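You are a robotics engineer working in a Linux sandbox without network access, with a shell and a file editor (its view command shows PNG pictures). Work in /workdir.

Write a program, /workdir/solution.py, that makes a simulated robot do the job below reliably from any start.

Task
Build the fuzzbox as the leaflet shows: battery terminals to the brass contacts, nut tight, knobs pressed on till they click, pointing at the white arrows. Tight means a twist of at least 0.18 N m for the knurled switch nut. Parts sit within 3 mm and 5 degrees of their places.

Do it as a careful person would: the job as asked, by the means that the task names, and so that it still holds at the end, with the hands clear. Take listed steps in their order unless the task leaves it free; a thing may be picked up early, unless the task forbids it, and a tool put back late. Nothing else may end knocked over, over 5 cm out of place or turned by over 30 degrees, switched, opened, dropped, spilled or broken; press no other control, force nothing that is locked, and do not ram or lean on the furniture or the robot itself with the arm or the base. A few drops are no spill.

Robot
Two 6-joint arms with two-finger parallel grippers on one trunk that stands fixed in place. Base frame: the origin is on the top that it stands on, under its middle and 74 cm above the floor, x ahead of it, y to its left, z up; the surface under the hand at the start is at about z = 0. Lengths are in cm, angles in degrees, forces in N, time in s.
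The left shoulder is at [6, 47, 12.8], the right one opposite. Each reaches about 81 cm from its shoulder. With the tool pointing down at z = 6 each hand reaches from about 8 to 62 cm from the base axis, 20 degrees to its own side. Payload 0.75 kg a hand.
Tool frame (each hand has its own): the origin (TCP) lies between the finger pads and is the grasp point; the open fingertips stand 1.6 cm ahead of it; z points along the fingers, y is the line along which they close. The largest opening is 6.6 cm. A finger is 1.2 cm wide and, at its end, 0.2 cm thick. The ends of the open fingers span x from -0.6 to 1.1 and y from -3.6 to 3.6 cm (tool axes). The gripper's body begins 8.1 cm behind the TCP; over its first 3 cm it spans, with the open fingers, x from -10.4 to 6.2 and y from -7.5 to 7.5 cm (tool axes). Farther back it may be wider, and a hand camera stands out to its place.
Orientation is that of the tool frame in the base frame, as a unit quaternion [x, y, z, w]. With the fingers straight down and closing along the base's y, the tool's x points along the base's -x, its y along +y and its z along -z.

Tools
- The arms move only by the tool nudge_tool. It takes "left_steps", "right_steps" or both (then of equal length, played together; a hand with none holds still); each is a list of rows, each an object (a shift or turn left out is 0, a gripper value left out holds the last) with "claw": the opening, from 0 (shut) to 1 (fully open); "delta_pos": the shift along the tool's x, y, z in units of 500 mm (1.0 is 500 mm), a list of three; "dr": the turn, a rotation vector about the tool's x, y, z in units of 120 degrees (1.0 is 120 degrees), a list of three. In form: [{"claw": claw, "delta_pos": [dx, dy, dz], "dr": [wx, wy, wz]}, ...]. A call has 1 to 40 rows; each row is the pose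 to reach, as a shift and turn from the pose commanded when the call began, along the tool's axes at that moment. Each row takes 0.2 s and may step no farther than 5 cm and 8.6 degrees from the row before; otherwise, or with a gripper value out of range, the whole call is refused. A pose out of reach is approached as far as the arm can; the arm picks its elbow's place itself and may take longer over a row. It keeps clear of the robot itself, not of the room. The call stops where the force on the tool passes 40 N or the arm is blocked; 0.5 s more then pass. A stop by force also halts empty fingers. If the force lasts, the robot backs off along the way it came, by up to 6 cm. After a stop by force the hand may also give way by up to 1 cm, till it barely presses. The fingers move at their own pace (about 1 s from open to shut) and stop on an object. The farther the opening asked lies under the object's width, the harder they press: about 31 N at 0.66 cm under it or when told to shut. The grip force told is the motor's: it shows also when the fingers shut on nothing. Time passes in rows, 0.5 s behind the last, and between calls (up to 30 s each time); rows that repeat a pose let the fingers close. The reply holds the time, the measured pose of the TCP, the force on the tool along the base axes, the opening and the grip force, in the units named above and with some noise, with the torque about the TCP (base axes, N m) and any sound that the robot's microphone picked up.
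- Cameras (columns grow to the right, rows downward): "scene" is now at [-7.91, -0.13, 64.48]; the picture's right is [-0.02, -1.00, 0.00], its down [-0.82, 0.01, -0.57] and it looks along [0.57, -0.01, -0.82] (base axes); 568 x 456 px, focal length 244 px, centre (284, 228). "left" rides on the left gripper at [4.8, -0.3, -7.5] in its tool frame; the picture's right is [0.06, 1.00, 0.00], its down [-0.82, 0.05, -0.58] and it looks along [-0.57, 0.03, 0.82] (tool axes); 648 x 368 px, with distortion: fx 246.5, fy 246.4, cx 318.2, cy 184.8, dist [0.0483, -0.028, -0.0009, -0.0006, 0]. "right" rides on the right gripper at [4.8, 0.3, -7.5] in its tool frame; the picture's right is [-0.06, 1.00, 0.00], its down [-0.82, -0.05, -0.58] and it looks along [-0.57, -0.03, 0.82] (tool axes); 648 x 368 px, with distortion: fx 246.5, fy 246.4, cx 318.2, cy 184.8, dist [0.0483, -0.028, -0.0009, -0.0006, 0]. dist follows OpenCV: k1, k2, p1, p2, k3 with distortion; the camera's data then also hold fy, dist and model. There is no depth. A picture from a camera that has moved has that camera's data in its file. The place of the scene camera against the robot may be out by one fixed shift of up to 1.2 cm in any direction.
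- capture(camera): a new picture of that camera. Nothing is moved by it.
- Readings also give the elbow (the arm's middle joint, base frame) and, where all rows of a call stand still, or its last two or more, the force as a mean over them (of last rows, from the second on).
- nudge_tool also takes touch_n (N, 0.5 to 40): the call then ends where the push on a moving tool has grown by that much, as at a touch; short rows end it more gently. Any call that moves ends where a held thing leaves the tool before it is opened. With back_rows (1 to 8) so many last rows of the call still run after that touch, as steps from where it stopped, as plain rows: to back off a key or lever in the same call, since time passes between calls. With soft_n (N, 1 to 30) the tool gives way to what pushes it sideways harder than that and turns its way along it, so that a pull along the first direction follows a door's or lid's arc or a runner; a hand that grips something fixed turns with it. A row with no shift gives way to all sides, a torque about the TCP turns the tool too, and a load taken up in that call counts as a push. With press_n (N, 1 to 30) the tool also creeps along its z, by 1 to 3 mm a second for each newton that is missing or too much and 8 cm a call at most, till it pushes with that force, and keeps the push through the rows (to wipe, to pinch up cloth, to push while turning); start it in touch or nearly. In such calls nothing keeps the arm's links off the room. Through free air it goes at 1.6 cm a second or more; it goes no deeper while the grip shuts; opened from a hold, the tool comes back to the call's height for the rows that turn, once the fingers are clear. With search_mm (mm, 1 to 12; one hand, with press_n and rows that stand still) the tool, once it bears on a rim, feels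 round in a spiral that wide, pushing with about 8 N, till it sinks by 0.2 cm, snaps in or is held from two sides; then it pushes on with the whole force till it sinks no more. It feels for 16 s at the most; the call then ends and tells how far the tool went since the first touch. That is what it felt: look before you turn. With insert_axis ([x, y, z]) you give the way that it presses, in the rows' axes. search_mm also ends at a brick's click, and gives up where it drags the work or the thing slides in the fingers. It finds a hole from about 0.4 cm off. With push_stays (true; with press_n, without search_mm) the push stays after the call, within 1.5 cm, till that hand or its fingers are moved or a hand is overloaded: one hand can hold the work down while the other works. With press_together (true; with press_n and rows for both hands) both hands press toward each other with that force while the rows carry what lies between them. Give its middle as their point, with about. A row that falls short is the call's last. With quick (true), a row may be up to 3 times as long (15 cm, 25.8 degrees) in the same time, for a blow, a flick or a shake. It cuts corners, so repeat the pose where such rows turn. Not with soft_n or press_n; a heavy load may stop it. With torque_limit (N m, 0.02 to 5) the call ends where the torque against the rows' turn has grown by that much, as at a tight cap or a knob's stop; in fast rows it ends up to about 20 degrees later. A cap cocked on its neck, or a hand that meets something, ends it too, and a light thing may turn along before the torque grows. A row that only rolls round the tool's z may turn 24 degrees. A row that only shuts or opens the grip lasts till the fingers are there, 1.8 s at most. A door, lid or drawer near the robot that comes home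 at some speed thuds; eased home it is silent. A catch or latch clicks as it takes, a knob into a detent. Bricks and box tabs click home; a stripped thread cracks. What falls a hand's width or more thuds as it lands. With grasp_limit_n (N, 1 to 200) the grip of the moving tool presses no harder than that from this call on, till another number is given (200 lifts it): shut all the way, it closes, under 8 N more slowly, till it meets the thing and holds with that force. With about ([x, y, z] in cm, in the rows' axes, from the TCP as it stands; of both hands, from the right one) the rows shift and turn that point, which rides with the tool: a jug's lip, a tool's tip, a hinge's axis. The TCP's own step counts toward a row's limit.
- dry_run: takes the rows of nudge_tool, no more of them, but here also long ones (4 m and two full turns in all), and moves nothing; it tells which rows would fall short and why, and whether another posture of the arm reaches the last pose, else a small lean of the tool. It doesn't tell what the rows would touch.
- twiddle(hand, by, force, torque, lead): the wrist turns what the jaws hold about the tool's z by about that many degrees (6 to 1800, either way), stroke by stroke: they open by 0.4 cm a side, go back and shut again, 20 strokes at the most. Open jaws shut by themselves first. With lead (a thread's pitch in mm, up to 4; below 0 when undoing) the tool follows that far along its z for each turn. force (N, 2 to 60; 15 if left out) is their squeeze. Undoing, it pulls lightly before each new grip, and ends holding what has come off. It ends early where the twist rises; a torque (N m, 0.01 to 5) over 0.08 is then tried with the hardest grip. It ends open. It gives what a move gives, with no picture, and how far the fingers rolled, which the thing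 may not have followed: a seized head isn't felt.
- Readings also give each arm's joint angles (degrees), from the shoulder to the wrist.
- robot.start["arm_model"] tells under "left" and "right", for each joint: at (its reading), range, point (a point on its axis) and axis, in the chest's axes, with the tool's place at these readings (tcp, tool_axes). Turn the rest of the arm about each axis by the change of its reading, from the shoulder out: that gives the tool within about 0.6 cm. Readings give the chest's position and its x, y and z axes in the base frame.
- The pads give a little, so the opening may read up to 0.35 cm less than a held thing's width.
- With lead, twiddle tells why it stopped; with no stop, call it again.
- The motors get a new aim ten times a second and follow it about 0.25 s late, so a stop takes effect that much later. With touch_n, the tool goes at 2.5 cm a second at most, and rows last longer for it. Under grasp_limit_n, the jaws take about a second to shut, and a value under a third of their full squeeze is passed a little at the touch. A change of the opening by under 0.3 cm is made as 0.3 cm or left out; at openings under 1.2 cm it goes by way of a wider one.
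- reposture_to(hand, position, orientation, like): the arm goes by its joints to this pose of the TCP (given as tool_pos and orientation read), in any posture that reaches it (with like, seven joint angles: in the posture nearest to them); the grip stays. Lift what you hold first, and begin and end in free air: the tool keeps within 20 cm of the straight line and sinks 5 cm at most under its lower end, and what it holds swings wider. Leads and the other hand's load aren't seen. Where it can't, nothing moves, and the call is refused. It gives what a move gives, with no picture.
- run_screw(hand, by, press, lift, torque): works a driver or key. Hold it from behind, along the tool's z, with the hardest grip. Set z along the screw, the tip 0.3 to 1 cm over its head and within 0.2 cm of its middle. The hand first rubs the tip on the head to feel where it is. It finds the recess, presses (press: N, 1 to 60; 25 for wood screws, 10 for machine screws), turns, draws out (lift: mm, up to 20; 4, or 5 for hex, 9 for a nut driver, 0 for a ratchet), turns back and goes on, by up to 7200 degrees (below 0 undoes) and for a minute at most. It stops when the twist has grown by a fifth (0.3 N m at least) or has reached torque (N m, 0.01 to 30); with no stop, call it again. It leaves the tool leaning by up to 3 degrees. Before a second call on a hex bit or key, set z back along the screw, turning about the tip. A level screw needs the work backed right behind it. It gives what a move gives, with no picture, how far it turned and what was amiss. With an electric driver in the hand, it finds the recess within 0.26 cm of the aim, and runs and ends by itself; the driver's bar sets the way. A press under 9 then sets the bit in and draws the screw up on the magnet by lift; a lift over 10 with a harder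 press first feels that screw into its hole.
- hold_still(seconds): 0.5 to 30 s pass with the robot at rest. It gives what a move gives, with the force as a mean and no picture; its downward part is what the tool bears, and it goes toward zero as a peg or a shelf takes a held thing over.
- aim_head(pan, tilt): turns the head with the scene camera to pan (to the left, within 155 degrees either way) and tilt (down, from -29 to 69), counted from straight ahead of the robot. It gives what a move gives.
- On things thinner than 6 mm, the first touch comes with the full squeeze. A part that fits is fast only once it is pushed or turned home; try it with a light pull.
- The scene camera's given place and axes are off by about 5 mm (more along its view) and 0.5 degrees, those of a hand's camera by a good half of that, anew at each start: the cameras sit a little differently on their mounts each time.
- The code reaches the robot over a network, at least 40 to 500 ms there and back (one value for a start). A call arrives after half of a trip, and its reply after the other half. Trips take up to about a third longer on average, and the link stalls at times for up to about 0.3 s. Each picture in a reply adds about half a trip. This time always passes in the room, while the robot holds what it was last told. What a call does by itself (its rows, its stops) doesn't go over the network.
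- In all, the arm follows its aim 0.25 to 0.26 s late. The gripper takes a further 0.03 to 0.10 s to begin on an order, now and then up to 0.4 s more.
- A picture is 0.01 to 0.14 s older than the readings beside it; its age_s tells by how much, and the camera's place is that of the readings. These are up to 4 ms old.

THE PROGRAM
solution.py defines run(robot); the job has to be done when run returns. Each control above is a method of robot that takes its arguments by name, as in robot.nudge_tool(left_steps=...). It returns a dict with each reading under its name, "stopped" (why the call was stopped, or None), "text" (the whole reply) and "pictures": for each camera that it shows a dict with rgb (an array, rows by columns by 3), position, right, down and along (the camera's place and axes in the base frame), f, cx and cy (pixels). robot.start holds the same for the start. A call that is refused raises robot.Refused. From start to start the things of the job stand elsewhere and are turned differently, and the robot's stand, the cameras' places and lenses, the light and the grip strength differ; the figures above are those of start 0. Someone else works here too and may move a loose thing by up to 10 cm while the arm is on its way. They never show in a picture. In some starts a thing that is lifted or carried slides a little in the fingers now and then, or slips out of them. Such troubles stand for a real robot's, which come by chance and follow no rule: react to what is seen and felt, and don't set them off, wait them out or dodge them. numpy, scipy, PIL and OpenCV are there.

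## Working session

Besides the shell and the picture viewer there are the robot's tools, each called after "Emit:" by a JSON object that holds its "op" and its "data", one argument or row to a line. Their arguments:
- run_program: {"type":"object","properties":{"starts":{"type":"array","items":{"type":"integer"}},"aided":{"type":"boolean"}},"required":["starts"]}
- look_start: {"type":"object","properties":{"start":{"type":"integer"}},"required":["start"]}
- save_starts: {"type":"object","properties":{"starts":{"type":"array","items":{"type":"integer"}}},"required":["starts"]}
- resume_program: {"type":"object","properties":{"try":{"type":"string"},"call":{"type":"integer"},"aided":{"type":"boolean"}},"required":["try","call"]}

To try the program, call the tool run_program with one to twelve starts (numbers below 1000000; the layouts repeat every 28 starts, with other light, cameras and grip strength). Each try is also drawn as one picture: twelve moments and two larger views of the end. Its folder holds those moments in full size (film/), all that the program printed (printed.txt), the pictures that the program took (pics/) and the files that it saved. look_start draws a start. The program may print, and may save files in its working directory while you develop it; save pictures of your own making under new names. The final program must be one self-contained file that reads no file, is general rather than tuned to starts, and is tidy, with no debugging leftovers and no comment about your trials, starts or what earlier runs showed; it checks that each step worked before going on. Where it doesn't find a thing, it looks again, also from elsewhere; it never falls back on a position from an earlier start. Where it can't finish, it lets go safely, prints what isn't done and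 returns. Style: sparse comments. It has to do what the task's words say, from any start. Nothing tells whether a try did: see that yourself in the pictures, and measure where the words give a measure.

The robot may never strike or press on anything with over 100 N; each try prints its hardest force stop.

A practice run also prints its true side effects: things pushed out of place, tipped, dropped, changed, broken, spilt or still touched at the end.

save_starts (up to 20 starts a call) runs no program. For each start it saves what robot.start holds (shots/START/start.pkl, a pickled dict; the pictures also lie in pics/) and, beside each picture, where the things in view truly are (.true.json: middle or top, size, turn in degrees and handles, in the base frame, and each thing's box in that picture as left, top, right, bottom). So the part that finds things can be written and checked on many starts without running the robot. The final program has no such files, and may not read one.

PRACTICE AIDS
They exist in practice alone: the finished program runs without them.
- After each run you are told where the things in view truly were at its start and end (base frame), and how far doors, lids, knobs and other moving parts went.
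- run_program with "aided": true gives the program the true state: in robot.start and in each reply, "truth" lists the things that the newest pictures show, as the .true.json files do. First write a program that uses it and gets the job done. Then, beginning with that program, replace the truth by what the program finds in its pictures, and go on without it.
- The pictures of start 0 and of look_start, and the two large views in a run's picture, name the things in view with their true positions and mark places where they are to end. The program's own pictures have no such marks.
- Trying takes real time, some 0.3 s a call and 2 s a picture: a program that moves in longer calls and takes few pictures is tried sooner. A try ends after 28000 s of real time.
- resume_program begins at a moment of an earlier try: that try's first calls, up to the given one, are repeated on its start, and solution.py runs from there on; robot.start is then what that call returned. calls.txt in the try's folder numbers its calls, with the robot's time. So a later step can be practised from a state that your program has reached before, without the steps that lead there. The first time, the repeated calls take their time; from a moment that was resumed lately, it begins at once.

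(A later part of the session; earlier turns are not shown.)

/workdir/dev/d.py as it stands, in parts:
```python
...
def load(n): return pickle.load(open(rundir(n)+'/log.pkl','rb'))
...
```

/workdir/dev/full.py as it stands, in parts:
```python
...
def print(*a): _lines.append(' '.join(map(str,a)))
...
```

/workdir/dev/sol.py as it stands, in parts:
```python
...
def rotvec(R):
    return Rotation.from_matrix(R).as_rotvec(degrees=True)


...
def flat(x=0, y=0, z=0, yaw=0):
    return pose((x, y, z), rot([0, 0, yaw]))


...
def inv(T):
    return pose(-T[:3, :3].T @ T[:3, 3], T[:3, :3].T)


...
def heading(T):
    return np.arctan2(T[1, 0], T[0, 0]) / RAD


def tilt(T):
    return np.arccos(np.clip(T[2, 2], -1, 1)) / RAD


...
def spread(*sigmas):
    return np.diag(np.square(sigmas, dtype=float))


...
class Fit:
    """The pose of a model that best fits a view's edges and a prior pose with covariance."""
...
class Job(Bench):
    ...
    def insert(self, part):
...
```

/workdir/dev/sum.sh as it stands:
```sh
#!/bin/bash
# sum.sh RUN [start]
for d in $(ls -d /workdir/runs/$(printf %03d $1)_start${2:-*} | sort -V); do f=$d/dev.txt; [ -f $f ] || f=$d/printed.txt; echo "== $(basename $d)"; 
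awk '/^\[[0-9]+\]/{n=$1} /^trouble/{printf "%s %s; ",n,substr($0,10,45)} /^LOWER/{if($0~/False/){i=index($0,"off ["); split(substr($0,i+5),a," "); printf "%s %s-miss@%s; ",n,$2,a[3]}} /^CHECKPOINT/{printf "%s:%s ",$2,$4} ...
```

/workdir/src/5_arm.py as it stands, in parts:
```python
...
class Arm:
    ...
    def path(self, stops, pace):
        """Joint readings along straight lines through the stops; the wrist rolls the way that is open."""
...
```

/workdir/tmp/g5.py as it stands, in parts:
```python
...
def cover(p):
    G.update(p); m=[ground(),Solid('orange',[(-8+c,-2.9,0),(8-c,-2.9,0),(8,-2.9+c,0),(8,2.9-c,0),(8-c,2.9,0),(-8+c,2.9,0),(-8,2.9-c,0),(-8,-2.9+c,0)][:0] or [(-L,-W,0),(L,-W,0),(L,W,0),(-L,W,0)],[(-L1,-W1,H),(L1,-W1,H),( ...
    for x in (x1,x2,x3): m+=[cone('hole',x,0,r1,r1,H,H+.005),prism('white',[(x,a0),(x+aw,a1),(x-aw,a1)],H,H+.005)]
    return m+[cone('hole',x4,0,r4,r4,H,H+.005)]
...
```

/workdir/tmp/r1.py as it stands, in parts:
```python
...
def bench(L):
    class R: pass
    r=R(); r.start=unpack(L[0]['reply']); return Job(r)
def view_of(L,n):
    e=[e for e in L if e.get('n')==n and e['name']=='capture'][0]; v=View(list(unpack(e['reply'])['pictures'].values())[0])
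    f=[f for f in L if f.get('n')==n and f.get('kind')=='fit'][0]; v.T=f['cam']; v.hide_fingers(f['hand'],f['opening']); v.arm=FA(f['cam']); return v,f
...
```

```bash
cd /workdir; dev/sum.sh 25 | cut -c1-1500; grep -n -B3 -A3 "trouble" runs/025_start22/dev.txt | head -80
```

```text
== 025_start3
a:25 bat:49 cir:77 cov:109 nut:137 turned 2239.822869924093 twists [0, 0.13, 0.2, 0.21, 0.19, 0.23, 0.28, 0.28, 0.27, 0.32, 0.31]; nut height 0.29725123622982963; tight:232 MISS knob [-0.02 -0.04  0.22  0.69  0.14 -0.41]; k0:263 MISS knob [ 0.12  0.09  0.29  1.81  0.69 -0.03]; k1:296 MISS knob [ 0.07 -0.02  0.14 -0.36 -0.05  0.92]; k2:323 
== 025_start14
a:25 bat:52 cir:79 cov:112 nut:140 turned 2251.848006901889 twists [0, 0.2, 0.25, 0.27, 0.3, 0.28, 0.27, 0.32, 0.33]; nut height 0.3148066749259315; tight:238 MISS knob [ 0.07 -0.14  0.3   2.53  1.27 -5.31]; k0:265 MISS knob [-0.05 -0.01  0.03  0.58  1.15 -2.34]; k1:303 MISS knob [ 0.06  0.07  0.1   0.26 -0.87 -2.09]; k2:339 
== 025_start15
a:25 bat:51 cir:79 cov:111 nut:139 turned 2209.034171928288 twists [0, 0.22, 0.26, 0.24, 0.29, 0.31, 0.28, 0.28, 0.29, 0.32, 0.26, 0.21, 0.17, 0.0, 0.21, 0.27, 0.38, 0.34]; nut height 0.3107543725514348; tight:238 [243] the knob is not where it was; [272] the pedal is not in sight; MISS knob [-0.04  0.08  0.29  0.58 -0.47 -0.74]; k0:316 MISS knob [ 0.15  0.    0.08  1.01 -1.11  0.13]; k1:353 MISS knob [ 0.05  0.06 -0.    1.83 -1.47  3.48]; k2:387 
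== 025_start17
a:25 bat:49 cir:75 cov:104 nut:129 turned 2236.222071883935 twists [0, 0.24, 0.25, 0.28, 0.26, 0.32, 0.3]; nut height 0.33552245717316387; tight:218 MISS knob [ 0.1  -0.02  0.11 -0.12 -2.37  0.99]; k0:254 MISS knob [ 0.06 -0.02  0.17  0.63 -1.19  3.85]; k1:280 MISS knob [ 0.19  0.05  0.25  1.38 -0.72 -0.71]; k2:316 
== 025_start18
a:25 bat:54 cir:82 [95] stopped in row 1 (left hand): the held thing ; [110] stopped in row 5 (left hand): the held thing ; cov:141 nut:168 turned 2203.623687969559 twists [0, 0.21, 0.27, 0.23, 0.26, 0.26, 0.26, 0.28, 0.29, 0.34, 0.28, 0.34, 0.29, 0.41, 0.37]; nut height 0.281609819907886; tight:270 MISS knob [ 0.02 -0.03  0.27  0.52 -0.04 -0.22]; k0:307 MISS knob [ 0.12  0.05  0.13  0.52 -1.28  2.87]; k1:332 MISS knob [-0.13  0.07  0.14  0.67  1.38 -0.79]; k2:368 
== 025_start19
a:25 bat:53 cir:77 [83] the cover is not where it was; [114] cover-miss@0.32; [128] cover-miss@0.32; [142] cover-miss@0.33; [144] the cover doesn't go in; [181] cover-miss@0.3; cov:201 nut:230 turned 2198.5538460728108 twists [0, 0.18, 0.22, 0.25, 0.27, 0.27, 0.28, 0.28, 0.29, 0.34, 0.36]; nut height 0.2741344069078231; tight:316 MISS knob [ 0.06  0.    0.04  1.   -1.26 -1.06]; k0:340 MISS knob [ 0.07 -0.03  0.11 -0.11 -0.63  1.75]; k1:368 MISS knob [ 0.08  0.02  0.07  0.21 -0.73 -1.16]; k2:398 
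== 025_start20
a:25 bat:53 cir:83 [88] the cover is not where it was; cov:120 nut:145 turned 2220.6802197740844 twists [0, 0.22, 0.21, 0.22, 0.27, 0.25, 0.24, 0.3, 0.27, 0.3, 0.33]; nut height 0.3241785967611359; tight:236 MISS knob [ 0.05 -0.09  0.21 -0.26 -1.1  -1.44]; k0:264 MISS knob [-0.   -0.01  0.23 -0.05  0.27  1.27]; k1:295 MISS knob [-0.03 -0.04  0.45  0.63 -0.45  2.  ]; k2:322 
== 025_start21
a:25 bat:54 cir:82 cov:115 nut:141 turned 2241.165700380548 twists [0, 0.25, 0.3, 0.26, 0.3, 0.27, 0.33, 0.32]; nut height 0.32060233473327626; tight:239 [240] the knob is not where it was; MISS knob [ 0.05 -0.04  0.11 -0.01 -1.91 -0.81]; k0:274 MISS knob [ 0.14  0.06  0.17  1.52 -0.91  0.4 ]; k1:319 MISS knob [-0.05  0.03  0.23 -0.06  0.6   0.38]; k2:358 
== 025_start22
a:25 bat:52 cir:79 [85] the cover is not where it was; [92] the cover is not where it was; [99] the cover is not where it was; [106] the cover is not where it was; [113] the cover is not where it was; [120] the cover is not where it was; 
== 025_start24
a:25 bat:50 cir:77 cov:106 nut:133 turned 2219.3330673186947 twists [0, 0.02, 0.16, 0.27, 0.25, 0.29, 0.28, 0.31, 0.32]; nut height 0.3246590740354187; tight:225 MISS knob [ 0.08  0.04  0.12 -0.2  -2.03 -2.39]; k0:255 MISS knob [ 0.09  0.07  0.18  0.49 -1.2   0.66]; k1:292 MISS knob [ 0.16 -0.01  0.22  0.57 -0.63 -1.18]; k2:327 
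== 025_start26
a:25 bat:52 cir:78 cov:106 nut:132 turned 2224.840559692938 twists [0, 0.26, 0.24, 0.23, 0.32, 0.27, 0.3, 0.33]; nut height 0.37609781833021083; tight:218 MISS knob [ 0.09 -0.02  0.17  0.79  0.98 -2.01]; k0:242 MISS knob [-0.02 -0.01  0.08  0.57 -0.08  1.25]; k1:266 MISS knob [ 0.06  0.01  0.    0.95 -1.26 -0.09]; k2:299 
== 025_start27
a:25 bat:51 cir:78 cov:109 nut:135 turned 2216.5344997742754 twists [0, 0.22, 0.2, 0.21, 0.31, 0.26, 0.29, 0.31, 0.33]; nut height 0.31020356466888943; tight:221 [224] the knob is not where it was; MISS knob [ 0.15 -0.08  0.2   0.36 -1.22  0.55]; k0:259 MISS knob [ 0.13 -0.03  0.17 -0.03 -1.34  1.69]; k1:297 MISS knob [ 0.08  0.02  0.18  0.11 -0.71  1.49]; k2:333 
105-  [83] left cover ok  n=197 sh=0.97 su=1.8 [ 0.    0.01 -0.67  0.79  2.12 -0.03]
106-[85] t=143.7 L  [28.85 31.18  6.93] y100 err [-0.   -0.07  0.  ] [-0.2  0.   0.1] f [ 0.6 -0.6  1. ] w 6.55   
107-  [86] left cover BAD n=200 sh=0.80 su=8.4 [ 0.76 -0.25  0.13 -1.32 -2.91 -0.67]
108:trouble: the cover is not where it was
109-[87] t=148.1 L  [27. 35. 20.] y-30 err [0.07 0.01 0.01] [-0.   0.2 -0. ] f [-0.6 -1.3 -3.3] w 6.55   
110-[89] t=150.8 L  [27.9 36.6 13.5] y-80 err [-0.09 -0.03 -0.04] [ 0.  -0.2  0.2] f [ 0.8 -0.5  2.1] w 6.55   
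111-  [90] left cover ok  n=195 sh=0.97 su=1.6 [ 0.    0.   -0.58  0.42  2.03 -0.  ]
112-[92] t=165.8 L  [28.89 31.15  7.  ] y100 err [-0.06 -0.    0.04] [-0.2  0.1 -0. ] f [0.8 0.1 1.4] w 6.55   
113-  [93] left cover BAD n=210 sh=0.83 su=8.4 [ 0.68 -0.26  0.12 -1.37 -3.04 -0.73]
114:trouble: the cover is not where it was
115-[94] t=170.4 L  [27. 35. 20.] y-30 err [0.05 0.   0.05] [0.  0.1 0.1] f [-1.1  0.6 -4. ] w 6.55   
116-[96] t=173.1 L  [27.91 36.63 13.5 ] y-81 err [0.09 0.07 0.08] [-0.  -0.1 -0.1] f [ 1.2 -0.3  3.3] w 6.55   
117-  [97] left cover ok  n=196 sh=0.95 su=1.5 [ 0.    0.   -0.53  0.8   2.19 -0.01]
118-[99] t=188.0 L  [28.93 31.16  7.03] y100 err [-0.01 -0.1  -0.07] [-0.2 -0.  -0. ] f [0.1 1.1 1.7] w 6.55   
119-  [100] left cover BAD n=198 sh=0.81 su=8.8 [ 0.64 -0.3   0.15 -2.27 -3.16 -0.75]
120:trouble: the cover is not where it was
121-[101] t=192.6 L  [27. 35. 20.] y-30 err [-0.05  0.03  0.02] [-0.  -0.2  0.2] f [ 0.1 -0.2 -3. ] w 6.55   
122-[103] t=195.3 L  [27.91 36.62 13.5 ] y-80 err [-0.02  0.03  0.01] [ 0.1 -0.1  0. ] f [ 0.6 -0.2  3.2] w 6.55   
123-  [104] left cover ok  n=195 sh=0.95 su=1.3 [-0.01 -0.01 -0.45  0.58  2.23 -0.01]
124-[106] t=210.0 L  [28.96 31.17  7.1 ] y100 err [-0.02 -0.05 -0.09] [-0.   0.   0.1] f [-1.   0.5  0.6] w 6.55   
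125-  [107] left cover BAD n=201 sh=0.80 su=8.1 [ 0.71 -0.25  0.08 -1.15 -2.88 -0.64]
126:trouble: the cover is not where it was
127-[108] t=214.5 L  [27. 35. 20.] y-30 err [ 0.04 -0.02  0.07] [0.  0.2 0. ] f [ 0.4 -1.3 -3.3] w 6.55   
128-[110] t=217.2 L  [27.93 36.62 13.5 ] y-81 err [ 0.03 -0.01  0.06] [ 0.1  0.  -0. ] f [ 0.1 -1.2  3.6] w 6.55   
129-  [111] left cover ok  n=197 sh=0.96 su=1.2 [ 0.04  0.   -0.43  0.54  2.21  0.02]
130-[113] t=231.9 L  [28.98 31.12  7.11] y100 err [ 0.04 -0.02  0.04] [-0.2 -0.2 -0.1] f [0.5 0.1 1.7] w 6.55   
131-  [114] left cover BAD n=201 sh=0.81 su=8.3 [ 0.75 -0.26  0.1  -1.24 -2.91 -0.74]
132:trouble: the cover is not where it was
133-[115] t=236.4 L  [27. 35. 20.] y-30 err [-0.02  0.01 -0.08] [0.  0.2 0.2] f [-0.6  0.7 -3.8] w 6.55   
134-[117] t=239.2 L  [27.91 36.61 13.5 ] y-81 err [ 0.07  0.06 -0.01] [-0.  -0.1 -0. ] f [ 1.3 -0.2  2.4] w 6.55   
135-  [118] left cover ok  n=191 sh=0.94 su=1.1 [-0.01 -0.   -0.38  0.8   2.25 -0.02]
136-[120] t=251.9 L  [29.   31.12  7.15] y100 err [-0.14  0.   -0.05] [ 0.2  0.3 -0.2] f [-0.3  0.1  1.5] w 6.55   
137-  [121] left cover BAD n=192 sh=0.77 su=8.4 [ 0.76 -0.29  0.07 -1.61 -2.92 -0.64]
138:trouble: the cover is not where it was
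139-[122] t=256.4 L  [27. 35. 20.] y-30 err [0.04 0.   0.08] [ 0.  -0.3  0.2] f [-1.2  0.5 -4. ] w 6.55   
140-Traceback (most recent call last):
141-  File "solution.py", line 1707, in run
```

```bash
cd /workdir; cat dev/multi.py dev/d.py tmp/r1.py; ls runs/025_start22 runs/025_start3; cat runs/025_start3/printed.txt | head; ls tmp dev
```

```text
"""multi.py [-s S] [-k x0 y0 x1 y1] [-c C] [-p] run:start/n ..."""
import sys; sys.path.insert(0,'/workdir/dev')
from d import *
import argparse
a=argparse.ArgumentParser(); a.add_argument('n',nargs='+'); a.add_argument('-c',type=int,default=3); a.add_argument('-s',type=float,default=1.); a.add_argument('-k',type=int,nargs=4); a.add_argument('-p',action='store_true'); a=a.parse_args()
ims=[]; Ls={}
for w in a.n:
    r,n=w.split('/'); n=int(n); L=Ls.setdefault(r,None) or load(r); Ls[r]=L
    e=[e for e in L if e.get('n',0)>=n and e['name']=='capture'][0]; n=e['n']; w=f'{r}/{n}'; im=list(unpack(e['reply'])['pictures'].values())[0]['rgb'][...,::-1]
    im=cv2.resize(np.ascontiguousarray(im),None,fx=a.s,fy=a.s,interpolation=cv2.INTER_CUBIC)
    for f in L:
        if f.get('n')==n and f.get('kind')=='fit' and not a.p:
            for p,h in zip(f['uv'],f['found']): cv2.circle(im,tuple(np.round(((p+.5)*a.s-.5)*16).astype(int)),12,(0,255,0) if h else (0,0,255),-1,cv2.LINE_AA,4)
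    if a.k: im=im[int(a.k[1]*a.s):int(a.k[3]*a.s),int(a.k[0]*a.s):int(a.k[2]*a.s)].copy()
    cv2.putText(im,w,(5,18),0,.6,(0,255,255),2); ims.append(im)
mont(ims,a.c)
import sys,pickle,glob,json,os; sys.path.insert(0,'/workdir/dev')
from sol import *
from mont import mont
np.set_printoptions(precision=2,suppress=True,linewidth=200)
def unpack(r):
    r=dict(r); r['pictures']={k:{**p,'rgb':cv2.imdecode(p['rgb'],1)} for k,p in r.get('pictures',{}).items()}; return r
def rundir(n):
    n=str(n).split(':'); return sorted(glob.glob(f'/workdir/runs/{int(n[0]):03d}_start'+(n[1] if len(n)>1 else '*')))[0]
def load(n): return pickle.load(open(rundir(n)+'/log.pkl','rb'))
def shot(s):
    return pickle.load(open(f'/workdir/shots/{s}/start.pkl','rb')), json.load(open(glob.glob(f'/workdir/shots/{s}/pics/*scene*.true.json')[0]))['things']
def bgr(v): return np.ascontiguousarray(v.image[...,::-1].astype(np.uint8))
import sys; sys.path.insert(0,'/workdir/dev')
from d import *
import time
class FA:
    def __init__(s,T): s.T=T
    def camera(s): return Frame(s.T,np.zeros((6,Belief.SIZE)))
def bench(L):
    class R: pass
    r=R(); r.start=unpack(L[0]['reply']); return Job(r)
def view_of(L,n):
    e=[e for e in L if e.get('n')==n and e['name']=='capture'][0]; v=View(list(unpack(e['reply'])['pictures'].values())[0])
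    f=[f for f in L if f.get('n')==n and f.get('kind')=='fit'][0]; v.T=f['cam']; v.hide_fingers(f['hand'],f['opening']); v.arm=FA(f['cam']); return v,f
if __name__=='__main__':
  for s in (0,1,2,6,7,8,9,10,11,12,13,16):
    L=load(f'23:{s}'); truth={t['name'].split()[-1]:t for t in shot(s)[1]}; seen=set(); out=[]
    for f in L:
        if f.get('kind')=='fit' and f['parent'] is None and f['part']!='base' and f['idx'] not in seen:
            seen.add(f['idx']); j=bench(L); v,f=view_of(L,f['n']); p=j.parts[f['idx']]
            for q,T in zip(j.parts,f['all']):
                if T is not None and (q is j.base or q.mounted is False and q is not p): q.put(T,np.zeros((6,6)))
            t=truth[{'circuit board':'board'}.get(p.name,p.name)] if p.name!='circuit board' else [t for t in shot(s)[1] if 'circuit' in t['name']][0]
            j.lay(p,np.array(t['centre'][:2])+[-.5,.7],t['yaw']+5); t0=time.time(); got=[]
            j.debug=lambda v,p,fit,g: got.append(fit); ok=j.recognise(v,p)
            out.append(f"{p.name[:3]} {int(ok)} sh{got[-1].share:.2f} d{norm(p.T[:2,3]-t['centre'][:2]):.1f} y{wrap(heading(p.T)-t['yaw']) if p is not j.nut else 0:.0f} {time.time()-t0:.1f}s")
    print(s,' | '.join(out))
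runs/025_start22:
calls.txt
cp_a.pkl
cp_bat.pkl
cp_cir.pkl
dev.txt
film
film.png
log.pkl
pics
printed.txt
solution.py

runs/025_start3:
calls.txt
cp_a.pkl
cp_bat.pkl
cp_cir.pkl
cp_cov.pkl
cp_k0.pkl
cp_k1.pkl
cp_k2.pkl
cp_nut.pkl
cp_tight.pkl
dev.txt
film
film.png
log.pkl
pics
printed.txt
solution.py

dev:
ba.py
build.py
cp.py
d.py
dbg.py
ed.py
full.py
hooks.py
lib0.py
mont.py
multi.py
rec.py
refit.py
show.py
sol.py
sum.sh
vis.py
x1.py
x2.py
x3.py
x4.py
x5.py
x6.py
x7.py
x8.py

tmp:
a.png
an1.py
b.png
b1.py
base_ba.pkl
c1.py
cal4.pkl
e1.py
f1.py
g1.py
g2.py
g3.py
g4.py
g5.py
gaps.py
h1.py
j1.py
k1.py
k2.py
l1.py
l2.py
l3.py
masks4.pkl
n1.py
n2.py
p1.py
r1.py
s1.py
s2.py
s3.py
s4.py
sl.py
src_run24
st.py
st2.py
v1.py
v2.py
v3.py
v4.py
z1.py
```

```bash
cd /workdir; python3 dev/multi.py -c 2 -s 1.3 25:22/83 25:22/86 25:19/83 25:20/88; sed -n 95,108p runs/025_start22/dev.txt; grep -n -B8 -A3 "trouble" runs/025_start19/dev.txt | head -30;  grep -n -B8 -A3 "trouble" runs/025_start20/dev.txt | head -30
```

```text
[78] t=120.4 R  [27.36  6.44  8.2 ] y90 err [0.03 0.07 0.14] [ 0.3  0.  -0.2] f [ -5.1 -12.8  -1.7] w 5.69   
  [79] right base ok  n=120 sh=0.98 su=0.4 [ 0.04 -0.    0.01 -0.    0.05 -0.09]
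  [79] right circuit board ok  n=267 sh=0.93 su=0.5 [-0.04  0.01 -0.05 -0.24  0.19  0.03]
MISS circuit board [-0.16  0.08  0.11 -0.14  0.31  0.18]
  [79] right base ok  n=121 sh=0.98 su=0.2 [ 0.01 -0.    0.    0.    0.04 -0.  ]
  [79] right circuit board ok  n=263 sh=0.92 su=4.3 [-0.18  0.08  0.09 -0.18  0.13  0.15]
CHECKPOINT cir call 79 base [27.33  4.08  1.27] -89.9
[80] t=125.3 R  [ 27. -35.  20.] y30 err [-0.12  0.14  0.03] [ 0.2 -0.3  0.1] f [4.  2.8 2.1] w 5.69   
[81] t=127.8 L  [27.9 36.6 13.5] y-80 err [-0.04  0.02  0.07] [-0.2 -0.2 -0.2] f [-0.6 -0.9  2.3] w 3.85   
[82] L grip 6.6 -> 6.55 f [ 1.2  0.6 -1. ]  
  [83] left cover ok  n=197 sh=0.97 su=1.8 [ 0.    0.01 -0.67  0.79  2.12 -0.03]
[85] t=143.7 L  [28.85 31.18  6.93] y100 err [-0.   -0.07  0.  ] [-0.2  0.   0.1] f [ 0.6 -0.6  1. ] w 6.55   
  [86] left cover BAD n=200 sh=0.80 su=8.4 [ 0.76 -0.25  0.13 -1.32 -2.91 -0.67]
trouble: the cover is not where it was
99-  [77] right circuit board ok  n=277 sh=0.96 su=1.5 [-0.05 -0.01 -0.02 -0.09 -0.06 -0.28]
100-CHECKPOINT cir call 77 base [27.28  3.79  1.27] -90.4
101-[78] t=140.6 R  [ 27. -35.  20.] y30 err [ 0.2  -0.14  0.27] [-0.  -0.2 -0.1] f [3.5 2.5 1.4] w 5.69   
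102-[79] t=142.6 L  [26.51 30.2  13.5 ] y-2 err [-0.05 -0.03  0.14] [-0.4 -0.1 -0.2] f [0.4 0.7 1.9] w 3.94   
103-[80] L grip 6.6 -> 6.6 f [ 0.7 -1.3  0. ]  
104-  [81] left cover ok  n=211 sh=0.98 su=0.7 [ 0.    0.   -0.26  0.15  0.01 -0.  ]
105-[83] t=158.4 L  [31.07 29.67  7.3 ] y176 err [ 0.24 -0.08  0.06] [-0.2 -0.3 -0.1] f [-2.2  0.6  1.2] w 6.6   
106-  [84] left cover BAD n=0 sh=0.00 su=0.0 [ 0.  0.  0. -0. -0. -0.]
107:trouble: the cover is not where it was
108-[86] t=165.1 L  [27. 35. 20.] y-30 err [-0.07  0.03 -0.08] [-0.1 -0.2 -0.1] f [ 0.  -0.4 -3.1] w 6.6   
109-[88] t=168.1 L  [26.6 20.5 13.5] y-0 err [-0.06 -0.17  0.03] [-0.2 -0.  -0.1] f [-1.8  3.9 -0.2] w 6.6   
110-  [89] left cover ok  n=221 sh=1.00 su=0.6 [ 0.    0.   -0.22  0.01  0.04 -0.  ]
--
182-[141] t=272.7 Lt [27.67  3.62  5.05] y-91 err [-0.21 -0.09  0.18] [-0.2  0.3 -0.2] f [-4.4  7.   0.6] w 5.73 off [ 0.11  0.03  0.32 -0.34 -0.16 -0.18]  
183-[142] t=275.6 Lt [27.15  3.62  5.03] y-91 err [ 0.27 -0.11  0.19] [0.1 0.1 0.1] f [ 3.4 -6.4 11. ] w 5.73 off [ 0.1   0.    0.31 -0.09  0.08  0.14]  
184-  [143] left cover ok  n=171 sh=0.89 su=0.2 [-0.01  0.    0.02 -0.    0.14  0.01]
185-  hold cover pad at [-0.18  0.    0.02] up [-0.01 -0.01 -1.  ]
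186-  [143] left base BAD n=26 sh=0.67 su=2.0 [ 0.11  0.04 -0.19 -0.06  0.23  0.27]
187-  [143] left circuit board BAD n=17 sh=0.77 su=3.1 [-0.09  0.28  0.11  0.08 -0.12 -4.29]
188-LOWER cover False off [ 0.15  0.13  0.33 -0.09  0.11  0.16]
189-[144] t=278.0 L  [27.55  3.46  7.9 ] y-91 err [ 0.09  0.13 -0.26] [ 0.2  0.2 -0.1] f [ 0.5 -0.4 -4.4] w 5.73 off [ 0.01  0.21  2.74 -0.32  0.32  0.06]  
190:trouble: the cover doesn't go in
191-[146] t=284.1 L  [31.16 20.    5.69] y176 err [ 0.02 -0.12  0.2 ] [-0.3 -0.   0.2] f [ 0.3 -0.5  1.9] w 5.73   
192-[147] t=285.4 Ls [31.16 20.    4.79] y176 err [ 0.18 -0.05  0.03] [-0.4 -0.   0.2] f [-0.7 -0.6  1. ] w 5.73   
193-[148] t=286.6 Lt [31.16 20.    4.19] y176 err [ 0.1  -0.07  0.07] [-0.1 -0.3  0.1] f [0.2 0.2 3.5] w 5.73   
102-  [83] right circuit board ok  n=271 sh=0.95 su=3.7 [-0.21  0.05 -0.02  0.07 -0.14 -0.26]
103-CHECKPOINT cir call 83 base [27.86  4.52  1.28] -88.8
104-[84] t=139.0 R  [ 27. -35.  20.] y30 err [0.01 0.2  0.33] [ 0.3 -0.7 -0. ] f [3.2 2.9 1.2] w 5.69   
105-[85] t=141.2 L  [28.94 31.99 13.5 ] y-75 err [-0.08 -0.    0.12] [0.2 0.1 0.1] f [-0.8  0.8  3.2] w 3.95   
106-[86] L grip 6.6 -> 6.6 f [-0.6  1.  -2.7]  
107-  [87] left cover ok  n=211 sh=0.95 su=0.6 [ 0.   -0.   -0.22  0.49 -0.03 -0.  ]
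108-[88] t=151.3 L  [29.79 26.12  7.33] y-74 err [ 0.02 -0.11  0.17] [ 0.  -0.1 -0.3] f [-4.1  3.3  0.5] w 6.6   
109-  [89] left cover BAD n=0 sh=0.00 su=0.0 [ 0.  0.  0. -0.  0.  0.]
110:trouble: the cover is not where it was
111-[90] t=153.7 L  [27. 35. 20.] y-30 err [-0.07  0.11 -0.24] [0.1 0.2 0.1] f [ 0.5  0.1 -3. ] w 6.6   
112-[92] t=156.3 L  [36.97 31.86 13.5 ] y-69 err [ 0.02 -0.03  0.03] [-0.4 -0.4  0. ] f [-4.   2.2 -0.6] w 6.6   
113-  [93] left cover ok  n=210 sh=0.97 su=0.3 [ 0.   -0.   -0.1   0.47 -0.16 -0.01]
```

View /workdir/tmp/a.png

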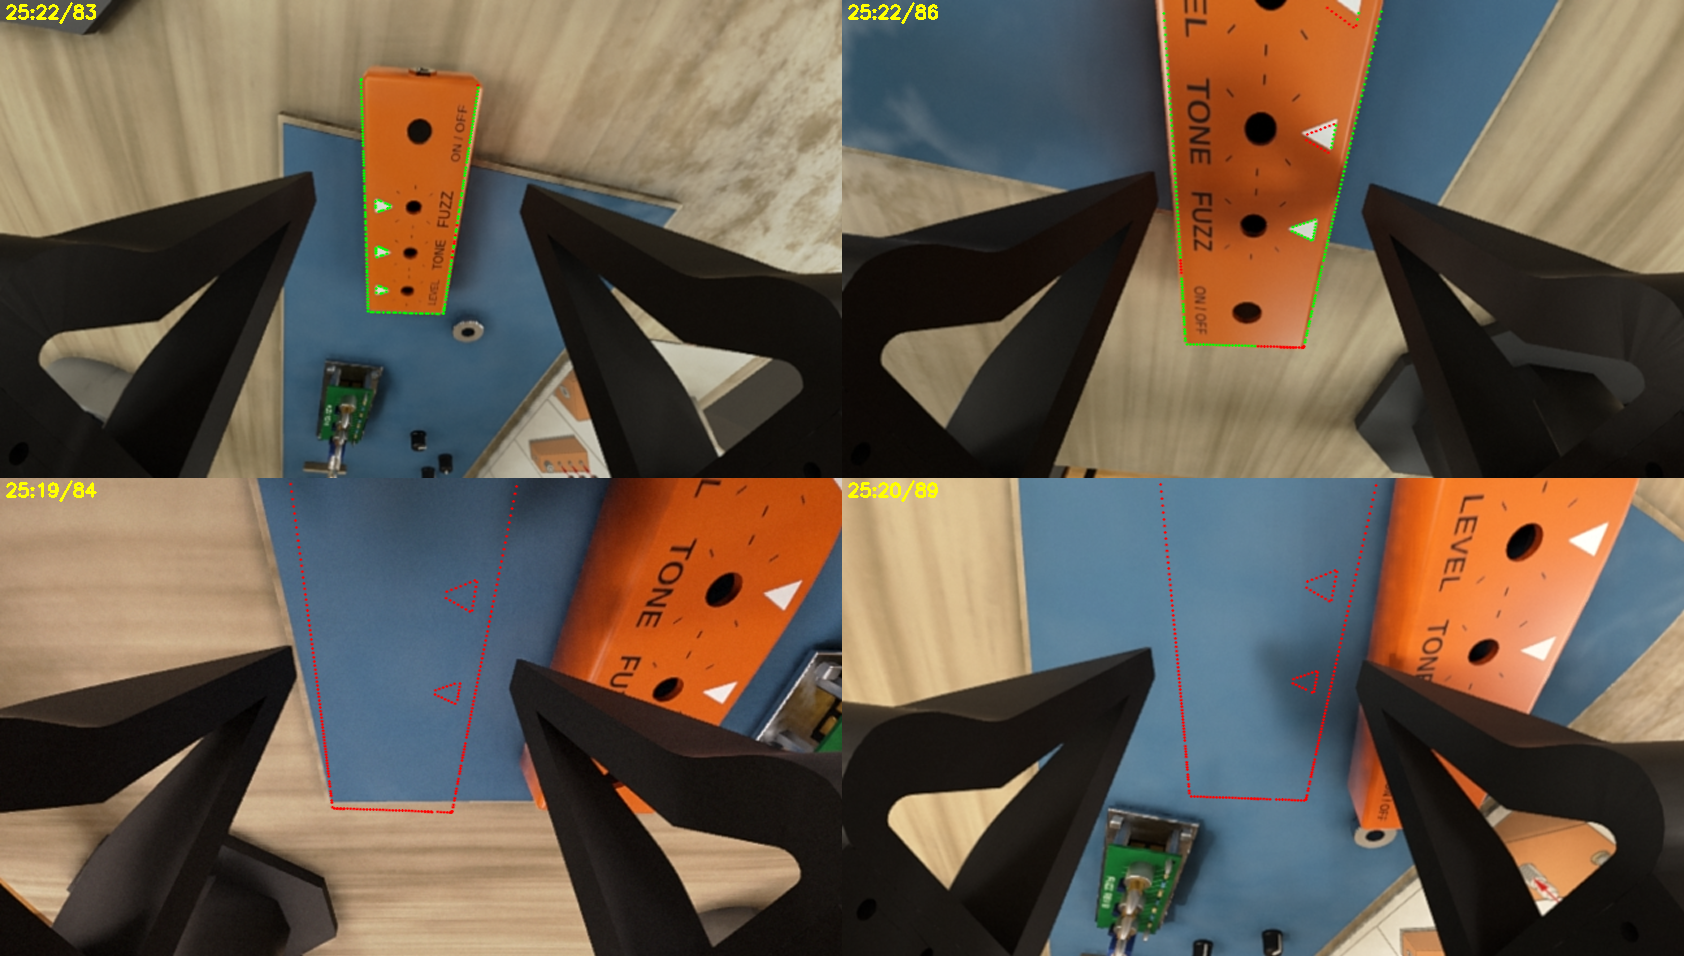

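```bash
cd /workdir; cat > tmp/q1.py <<'E'
import sys; sys.path.insert(0,'/workdir/tmp')
from r1 import *
L=load('25:22')
for n in (83,86,90,93):
    v,f=view_of(L,n); j=bench(L)
    T=f['cam']@f['rel']
    for _ in range(2):
        fit=Fit(v,j.cover.model,T,spread(1,1,1,6,6,3)); T=fit.T
    print(n,fit.count,fit.share,T[:3,3],heading(T),rotvec(flat(yaw=-heading(T))[:3,:3]@T[:3,:3]),'q',f['q'], np.sqrt(np.diag(np.linalg.inv(fit.info))))
for f in L:
    if f.get('kind')=='fit' and f['side']=='left' and f['n']<60: T=f['cam']@f['rel']; print(f['n'],f['part'],f['good'],T[:3,3],'%.1f'%heading(T),'%.1f'%tilt(T),'su %.1f'%f['surprise'],f['q'])
E
python3 tmp/q1.py; sed -n 168,192p runs/025_start19/dev.txt | cut -c1-220
```

```text
83 195 0.9605911330049262 [28.81 30.75  0.42] 99.93299959979265 [ 0.71  2.12 -0.01] q [ 25.77 -19.2  127.69  -2.78  71.59 -53.4 ] [0.04 0.05 0.04 0.98 0.25 0.09]
86 211 0.8307086614173228 [29.03 31.44  0.66] 99.0868063300737 [-0.7  -1.46 -0.01] q [ 33.65  -6.25 129.54  -0.26  56.01 133.32] [0.01 0.03 0.01 0.7  0.17 0.07]
90 194 0.9651741293532339 [28.89 30.73  0.51] 99.88318012167576 [ 0.32  2.04 -0.01] q [ 26.17 -19.03 127.92  -3.02  71.44 -52.6 ] [0.04 0.05 0.04 0.97 0.25 0.09]
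93 209 0.8393574297188755 [29.09 31.41  0.7 ] 99.06557647452519 [-1.08 -1.41 -0.01] q [ 33.85  -6.49 129.67  -0.66  56.14 133.47] [0.01 0.03 0.01 0.73 0.17 0.07]
17 base True [28.32  4.2   1.15] -89.2 2.4 su 1.3 [ 72.52   6.68  97.47 -15.53  61.62  47.98]
19 base True [26.82  3.76  1.56] -89.4 0.5 su 1.6 [52.98 20.66 87.1  13.37 70.19 98.58]
21 base True [27.33  3.76  1.3 ] -89.4 0.2 su 0.8 [65.18 24.21 78.86 -7.22 75.56 66.8 ]
23 base True [27.28  3.79  1.32] -89.5 0.3 su 1.1 [ 58.74  11.01 101.87   9.    50.47 -31.54]
27 battery True [39.59 29.1   1.3 ] 72.8 1.0 su 2.1 [ 27.81   7.92 106.13  -2.46  66.55  14.62]
29 battery True [39.71 29.06  1.26] 72.6 0.8 su 2.2 [ 27.98  12.15 108.26  -3.23  59.52 101.49]
32 battery True [39.67 29.13  1.1 ] 72.7 0.8 su 1.6 [ 27.65  14.88 110.06  -2.86  54.6  100.76]
35 battery True [39.84 29.18  2.92] 72.2 3.1 su 1.6 [ 27.51  13.44 107.74  -2.62  59.08 100.23]
38 battery True [27.15  6.44  5.59] -89.9 0.7 su 0.9 [ 63.4   27.05  81.04  -3.37  75.4  -25.22]
38 base True [27.17  4.    1.22] -89.3 0.5 su 2.2 [ 63.4   27.05  81.04  -3.37  75.4  -25.22]
41 battery True [27.14  6.57  4.2 ] -89.0 0.3 su 0.9 [ 63.61  28.37  81.73  -3.8   74.5  -24.32]
41 base True [27.24  3.94  1.24] -89.4 0.2 su 1.3 [ 63.61  28.37  81.73  -3.8   74.5  -24.32]
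49 battery True [27.23  6.39  1.85] -88.9 0.6 su 0.9 [ 63.47  29.8   84.08  -3.41  69.78 -24.92]
49 base True [27.28  3.85  1.23] -89.4 0.1 su 0.7 [ 63.47  29.8   84.08  -3.41  69.78 -24.92]
52 base True [27.22  3.91  1.26] -89.5 0.1 su 1.2 [ 63.52  27.58  81.46  -3.11  74.8  -24.93]
52 battery True [27.18  6.42  2.  ] -89.2 1.2 su 1.1 [ 63.52  27.58  81.46  -3.11  74.8  -24.93]
52 base True [27.25  3.88  1.25] -89.5 0.1 su 0.4 [ 63.52  27.58  81.46  -3.11  74.8  -24.93]
[130] t=251.9 L  [27.56  3.43  7.91] y-91 err [-0.03  0.13 -0.37] [ 0.3  0.  -0.1] f [ 0.3 -0.8 -5. ] w 5.73 off [ 0.05  0.11  2.63 -0.1   0.19  0.04]  
  [131] left cover ok  n=181 sh=0.89 su=0.1 [ 0.01 -0.   -0.   -0.06 -0.02  0.  ]
  hold cover pad at [-0.19  0.    0.03] up [-0.   -0.01 -1.  ]
  [131] left base BAD n=0 sh=0.00 su=0.0 [0. 0. 0. 0. 0. 0.]
  [131] left circuit board BAD n=0 sh=0.00 su=0.0 [0. 0. 0. 0. 0. 0.]
[132] t=253.8 Ls [27.41  3.62  7.46] y-91 err [ 0.03 -0.04  0.07] [0.4 0.1 0.2] f [-2.3  3.2  0.6] w 5.73 off [ 0.02  0.03  2.62 -0.07  0.41  0.2 ]  
[133] t=255.3 Lt [27.41  3.62  7.04] y-91 err [ 0.06  0.04 -0.08] [0.3 0.2 0. ] f [ 0.  -0.5  0.9] w 5.73 off [-0.06  0.05  2.04 -0.16  0.33  0.02]  
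[134] t=256.8 Lt [27.41  3.62  6.54] y-91 err [ 0.    0.03 -0.1 ] [-0.   0.   0.2] f [ 0.7 -1.   0.7] w 5.73 off [-0.03  0.    1.52 -0.01 -0.    0.17]  
[135] t=258.3 Lt [27.41  3.62  6.04] y-91 err [-0.04 -0.02 -0.08] [ 0.1  0.1 -0.2] f [-0.8  1.   0.6] w 5.73 off [ 0.02 -0.04  1.04 -0.09  0.08 -0.17]  
[136] t=259.7 Lt [27.41  3.62  5.54] y-91 err [-0.02 -0.07  0.01] [ 0.1  0.1 -0.3] f [ 0.2 -0.5  1.5] w 5.73 off [ 0.06 -0.02  0.63 -0.09  0.08 -0.34]  
[137] t=261.2 Lt [27.41  3.62  5.04] y-91 err [-0.02 -0.08  0.22] [ 0.1  0.1 -0.2] f [ 0.6  0.2 10.2] w 5.73 off [ 0.07 -0.03  0.34 -0.09  0.08 -0.18]  
[138] t=264.1 Lt [27.41  3.62  5.05] y-91 err [ 0.01 -0.13  0.2 ] [-0.1  0.1  0.1] f [-0.6 -1.9 10.4] w 5.73 off [ 0.13  0.    0.34 -0.1  -0.09  0.14]  
[139] t=267.0 Lt [27.54  3.62  5.05] y-91 err [-0.1  -0.13  0.2 ] [-0.2  0.2 -0. ] f [-1.2  1.2  9.9] w 5.73 off [ 0.14  0.02  0.34 -0.18 -0.16 -0.02]  
[140] t=269.9 Lt [27.28  3.62  5.05] y-91 err [ 0.14 -0.13  0.2 ] [-0.2  0.   0.1] f [ 2.1 -6.1  9.8] w 5.73 off [ 0.14  0.01  0.34 -0.02 -0.17  0.14]  
[141] t=272.7 Lt [27.67  3.62  5.05] y-91 err [-0.21 -0.09  0.18] [-0.2  0.3 -0.2] f [-4.4  7.   0.6] w 5.73 off [ 0.11  0.03  0.32 -0.34 -0.16 -0.18]  
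[142] t=275.6 Lt [27.15  3.62  5.03] y-91 err [ 0.27 -0.11  0.19] [0.1 0.1 0.1] f [ 3.4 -6.4 11. ] w 5.73 off [ 0.1   0.    0.31 -0.09  0.08  0.14]  
  [143] left cover ok  n=171 sh=0.89 su=0.2 [-0.01  0.    0.02 -0.    0.14  0.01]
  hold cover pad at [-0.18  0.    0.02] up [-0.01 -0.01 -1.  ]
  [143] left base BAD n=26 sh=0.67 su=2.0 [ 0.11  0.04 -0.19 -0.06  0.23  0.27]
  [143] left circuit board BAD n=17 sh=0.77 su=3.1 [-0.09  0.28  0.11  0.08 -0.12 -4.29]
LOWER cover False off [ 0.15  0.13  0.33 -0.09  0.11  0.16]
[144] t=278.0 L  [27.55  3.46  7.9 ] y-91 err [ 0.09  0.13 -0.26] [ 0.2  0.2 -0.1] f [ 0.5 -0.4 -4.4] w 5.73 off [ 0.01  0.21  2.74 -0.32  0.32  0.06]  
trouble: the cover doesn't go in
[146] t=284.1 L  [31.16 20.    5.69] y176 err [ 0.02 -0.12  0.2 ] [-0.3 -0.   0.2] f [ 0.3 -0.5  1.9] w 5.73   
[147] t=285.4 Ls [31.16 20.    4.79] y176 err [ 0.18 -0.05  0.03] [-0.4 -0.   0.2] f [-0.7 -0.6  1. ] w 5.73   
```

```bash
cd /workdir; python3 dev/multi.py -c 2 -s 3.2 -k 240 0 480 290 25:22/83 25:22/86; grep -n "cover" runs/025_start19/dev.txt | sed -n 1,60p | cut -c1-200 | grep -v "^.*hold" | tail -42 | head -0; sed -n 111,150p runs/025_start19/dev.txt | cut -c1-200
```

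```text
[91] t=183.0 L  [30.95 20.2   7.31] y177 err [ 0.15 -0.13  0.09] [ 0.  -0.2  0.1] f [-1.8  1.   1.2] w 6.6   
  [92] left cover ok  n=194 sh=0.83 su=2.3 [ 0.04  0.21 -0.02 -0.57 -0.22 -0.03]
[93] t=184.9 Ls [30.99 20.04  5.29] y176 err [0.11 0.03 0.18] [-0.  -0.1  0. ] f [ 0.5 -0.9  2. ] w 6.6   
[94] t=186.2 Ls [30.99 20.04  4.19] y176 err [ 0.13 -0.02  0.08] [-0.  -0.1  0. ] f [ 0.7 -0.2  2.1] w 6.6   
  [95] left cover ok  n=164 sh=0.77 su=1.4 [-0.    0.04 -0.04 -0.37  0.04 -0.02]
[96] L grip 0.0 -> 5.73 f [-1.4  2.2 -0.6]  
[97] t=190.1 L  [31.07 20.01  6.26] y176 err [-0.09  0.17 -0.25] [0.5 0.4 0.2] f [ 0.7  0.7 -4.4] w 5.73   
  [98] left cover ok  n=144 sh=0.70 su=1.5 [0.01 0.04 0.02 1.45 0.07 0.09]
  hold cover pad at [-0.2   0.01  0.1 ] up [-0.   -0.02 -1.  ]
[99] t=195.5 L  [20.4   5.72 11.5 ] y-91 err [-0.02 -0.05 -0.22] [ 0.4  0.3 -0.2] f [-1.6  6.4 -2.7] w 5.73   
  [100] left cover ok  n=166 sh=0.88 su=0.3 [ 0.01  0.01  0.01  0.03 -0.09  0.03]
  hold cover pad at [-0.21  0.    0.09] up [ 0.   -0.02 -1.  ]
  [100] left base BAD n=0 sh=0.00 su=0.0 [0. 0. 0. 0. 0. 0.]
  [100] left circuit board ok  n=112 sh=0.90 su=0.8 [-0.02  0.1   0.04  0.08 -0.04 -0.02]
[101] t=198.0 L  [27.42  3.63 11.5 ] y-91 err [-0.19  0.13 -0.03] [ 0.3  0.3 -0. ] f [-4.2  7.4 -1.8] w 5.73   
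[102] t=199.5 Ls [27.42  3.63  8.07] y-91 err [-0.03  0.03 -0.03] [ 0.2  0.1 -0.2] f [ 0.6 -1.2  0.6] w 5.73 off [-0.05 -0.04  3.07 -0.08  0.23 -0.18]  
  [103] left cover ok  n=181 sh=0.90 su=0.1 [-0.   -0.    0.01 -0.08 -0.    0.03]
  hold cover pad at [-0.2   0.    0.08] up [ 0.   -0.02 -1.  ]
  [103] left base BAD n=0 sh=0.00 su=0.0 [0. 0. 0. 0. 0. 0.]
  [103] left circuit board BAD n=0 sh=0.00 su=0.0 [0. 0. 0. 0. 0. 0.]
[104] t=201.4 Ls [27.42  3.63  7.51] y-91 err [-0.04 -0.02 -0.11] [ 0.1  0.2 -0.2] f [ 0.7 -0.9  0.9] w 5.73 off [ 0.02 -0.05  2.44 -0.16  0.07 -0.17]  
[105] t=202.9 Lt [27.42  3.63  6.9 ] y-91 err [-0.01  0.01 -0.11] [ 0.1 -0.1  0.3] f [ 1.1 -0.7  1. ] w 5.73 off [-0.01 -0.01  1.83  0.08  0.14  0.3 ]  
[106] t=204.3 Lt [27.42  3.63  6.4 ] y-91 err [-0.01 -0.04 -0.07] [ 0.1 -0.2  0.1] f [ 0.4 -0.7  1.1] w 5.73 off [0.04 0.   1.37 0.16 0.06 0.13]  
[107] t=205.8 Lt [27.42  3.63  5.9 ] y-91 err [-0.01 -0.07 -0.15] [ 0.2  0.  -0. ] f [ 0.5 -0.9  0.1] w 5.73 off [ 0.06 -0.01  0.79 -0.    0.22 -0.05]  
[108] t=207.3 Lt [27.42  3.63  5.4 ] y-91 err [-0.02 -0.02 -0.1 ] [ 0.  -0.2 -0.1] f [-0.2 -1.2  3.3] w 5.73 off [ 0.02 -0.01  0.34  0.15  0.05 -0.06]  
[109] t=209.0 Lt [27.42  3.63  4.9 ] y-91 err [-0.02 -0.05  0.38] [-0.1  0.   0.1] f [-0.8  0.4 13.6] w 5.73 off [ 0.06 -0.02  0.32 -0.01 -0.11  0.1 ]  
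[110] t=211.9 Lt [27.42  3.63  5.08] y-91 err [-0.04 -0.08  0.21] [-0.2 -0.1  0.1] f [-0.8 -1.9 14.1] w 5.73 off [ 0.09 -0.04  0.33  0.07 -0.19  0.1 ]  
[111] t=214.8 Lt [27.55  3.63  5.09] y-91 err [-0.15 -0.08  0.2 ] [-0.4  0.  -0.1] f [-3.6  7.1  3.1] w 5.73 off [ 0.1  -0.02  0.33 -0.02 -0.43 -0.06]  
[112] t=217.7 Lt [27.29  3.63  5.09] y-91 err [ 0.09 -0.1   0.19] [-0.1 -0.2  0.1] f [ 1.  -1.7 12.2] w 5.73 off [ 0.11 -0.03  0.32  0.15 -0.11  0.1 ]  
[113] t=220.6 Lt [27.68  3.63  5.08] y-91 err [-0.28 -0.1   0.2 ] [-0.3 -0.1 -0.1] f [-4.8  7.5  3. ] w 5.73 off [ 0.12 -0.01  0.32  0.15 -0.27 -0.06]  
[114] t=223.5 Lt [27.16  3.63  5.08] y-91 err [ 0.22 -0.11  0.19] [-0.1 -0.2  0.1] f [ 0.8 -1.7 12.6] w 5.73 off [ 0.12 -0.03  0.31  0.15 -0.11  0.1 ]  
  [115] left cover ok  n=173 sh=0.89 su=0.4 [-0.02 -0.01  0.04 -0.19  0.08  0.06]
  hold cover pad at [-0.18 -0.    0.05] up [-0.   -0.01 -1.  ]
  [115] left base BAD n=25 sh=0.62 su=1.5 [-0.01  0.02 -0.15 -0.02  0.19  0.14]
  [115] left circuit board BAD n=13 sh=0.87 su=0.4 [-0.03  0.04 -0.02  0.01  0.04  0.03]
LOWER cover False off [ 0.16  0.13  0.32  0.03 -0.14  0.2 ]
[116] t=225.7 L  [27.54  3.46  7.93] y-91 err [ 0.   -0.09 -0.27] [ 0.3  0.  -0.1] f [-1.1 -0.5 -5.2] w 5.73 off [ 0.24  0.13  2.73 -0.01  0.14  0.06]  
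  [117] left cover ok  n=180 sh=0.88 su=0.1 [ 0.01 -0.   -0.   -0.07 -0.01 -0.02]
  hold cover pad at [-0.19  0.    0.05] up [-0.   -0.01 -1.  ]
  [117] left base BAD n=0 sh=0.00 su=0.0 [0. 0. 0. 0. 0. 0.]
```

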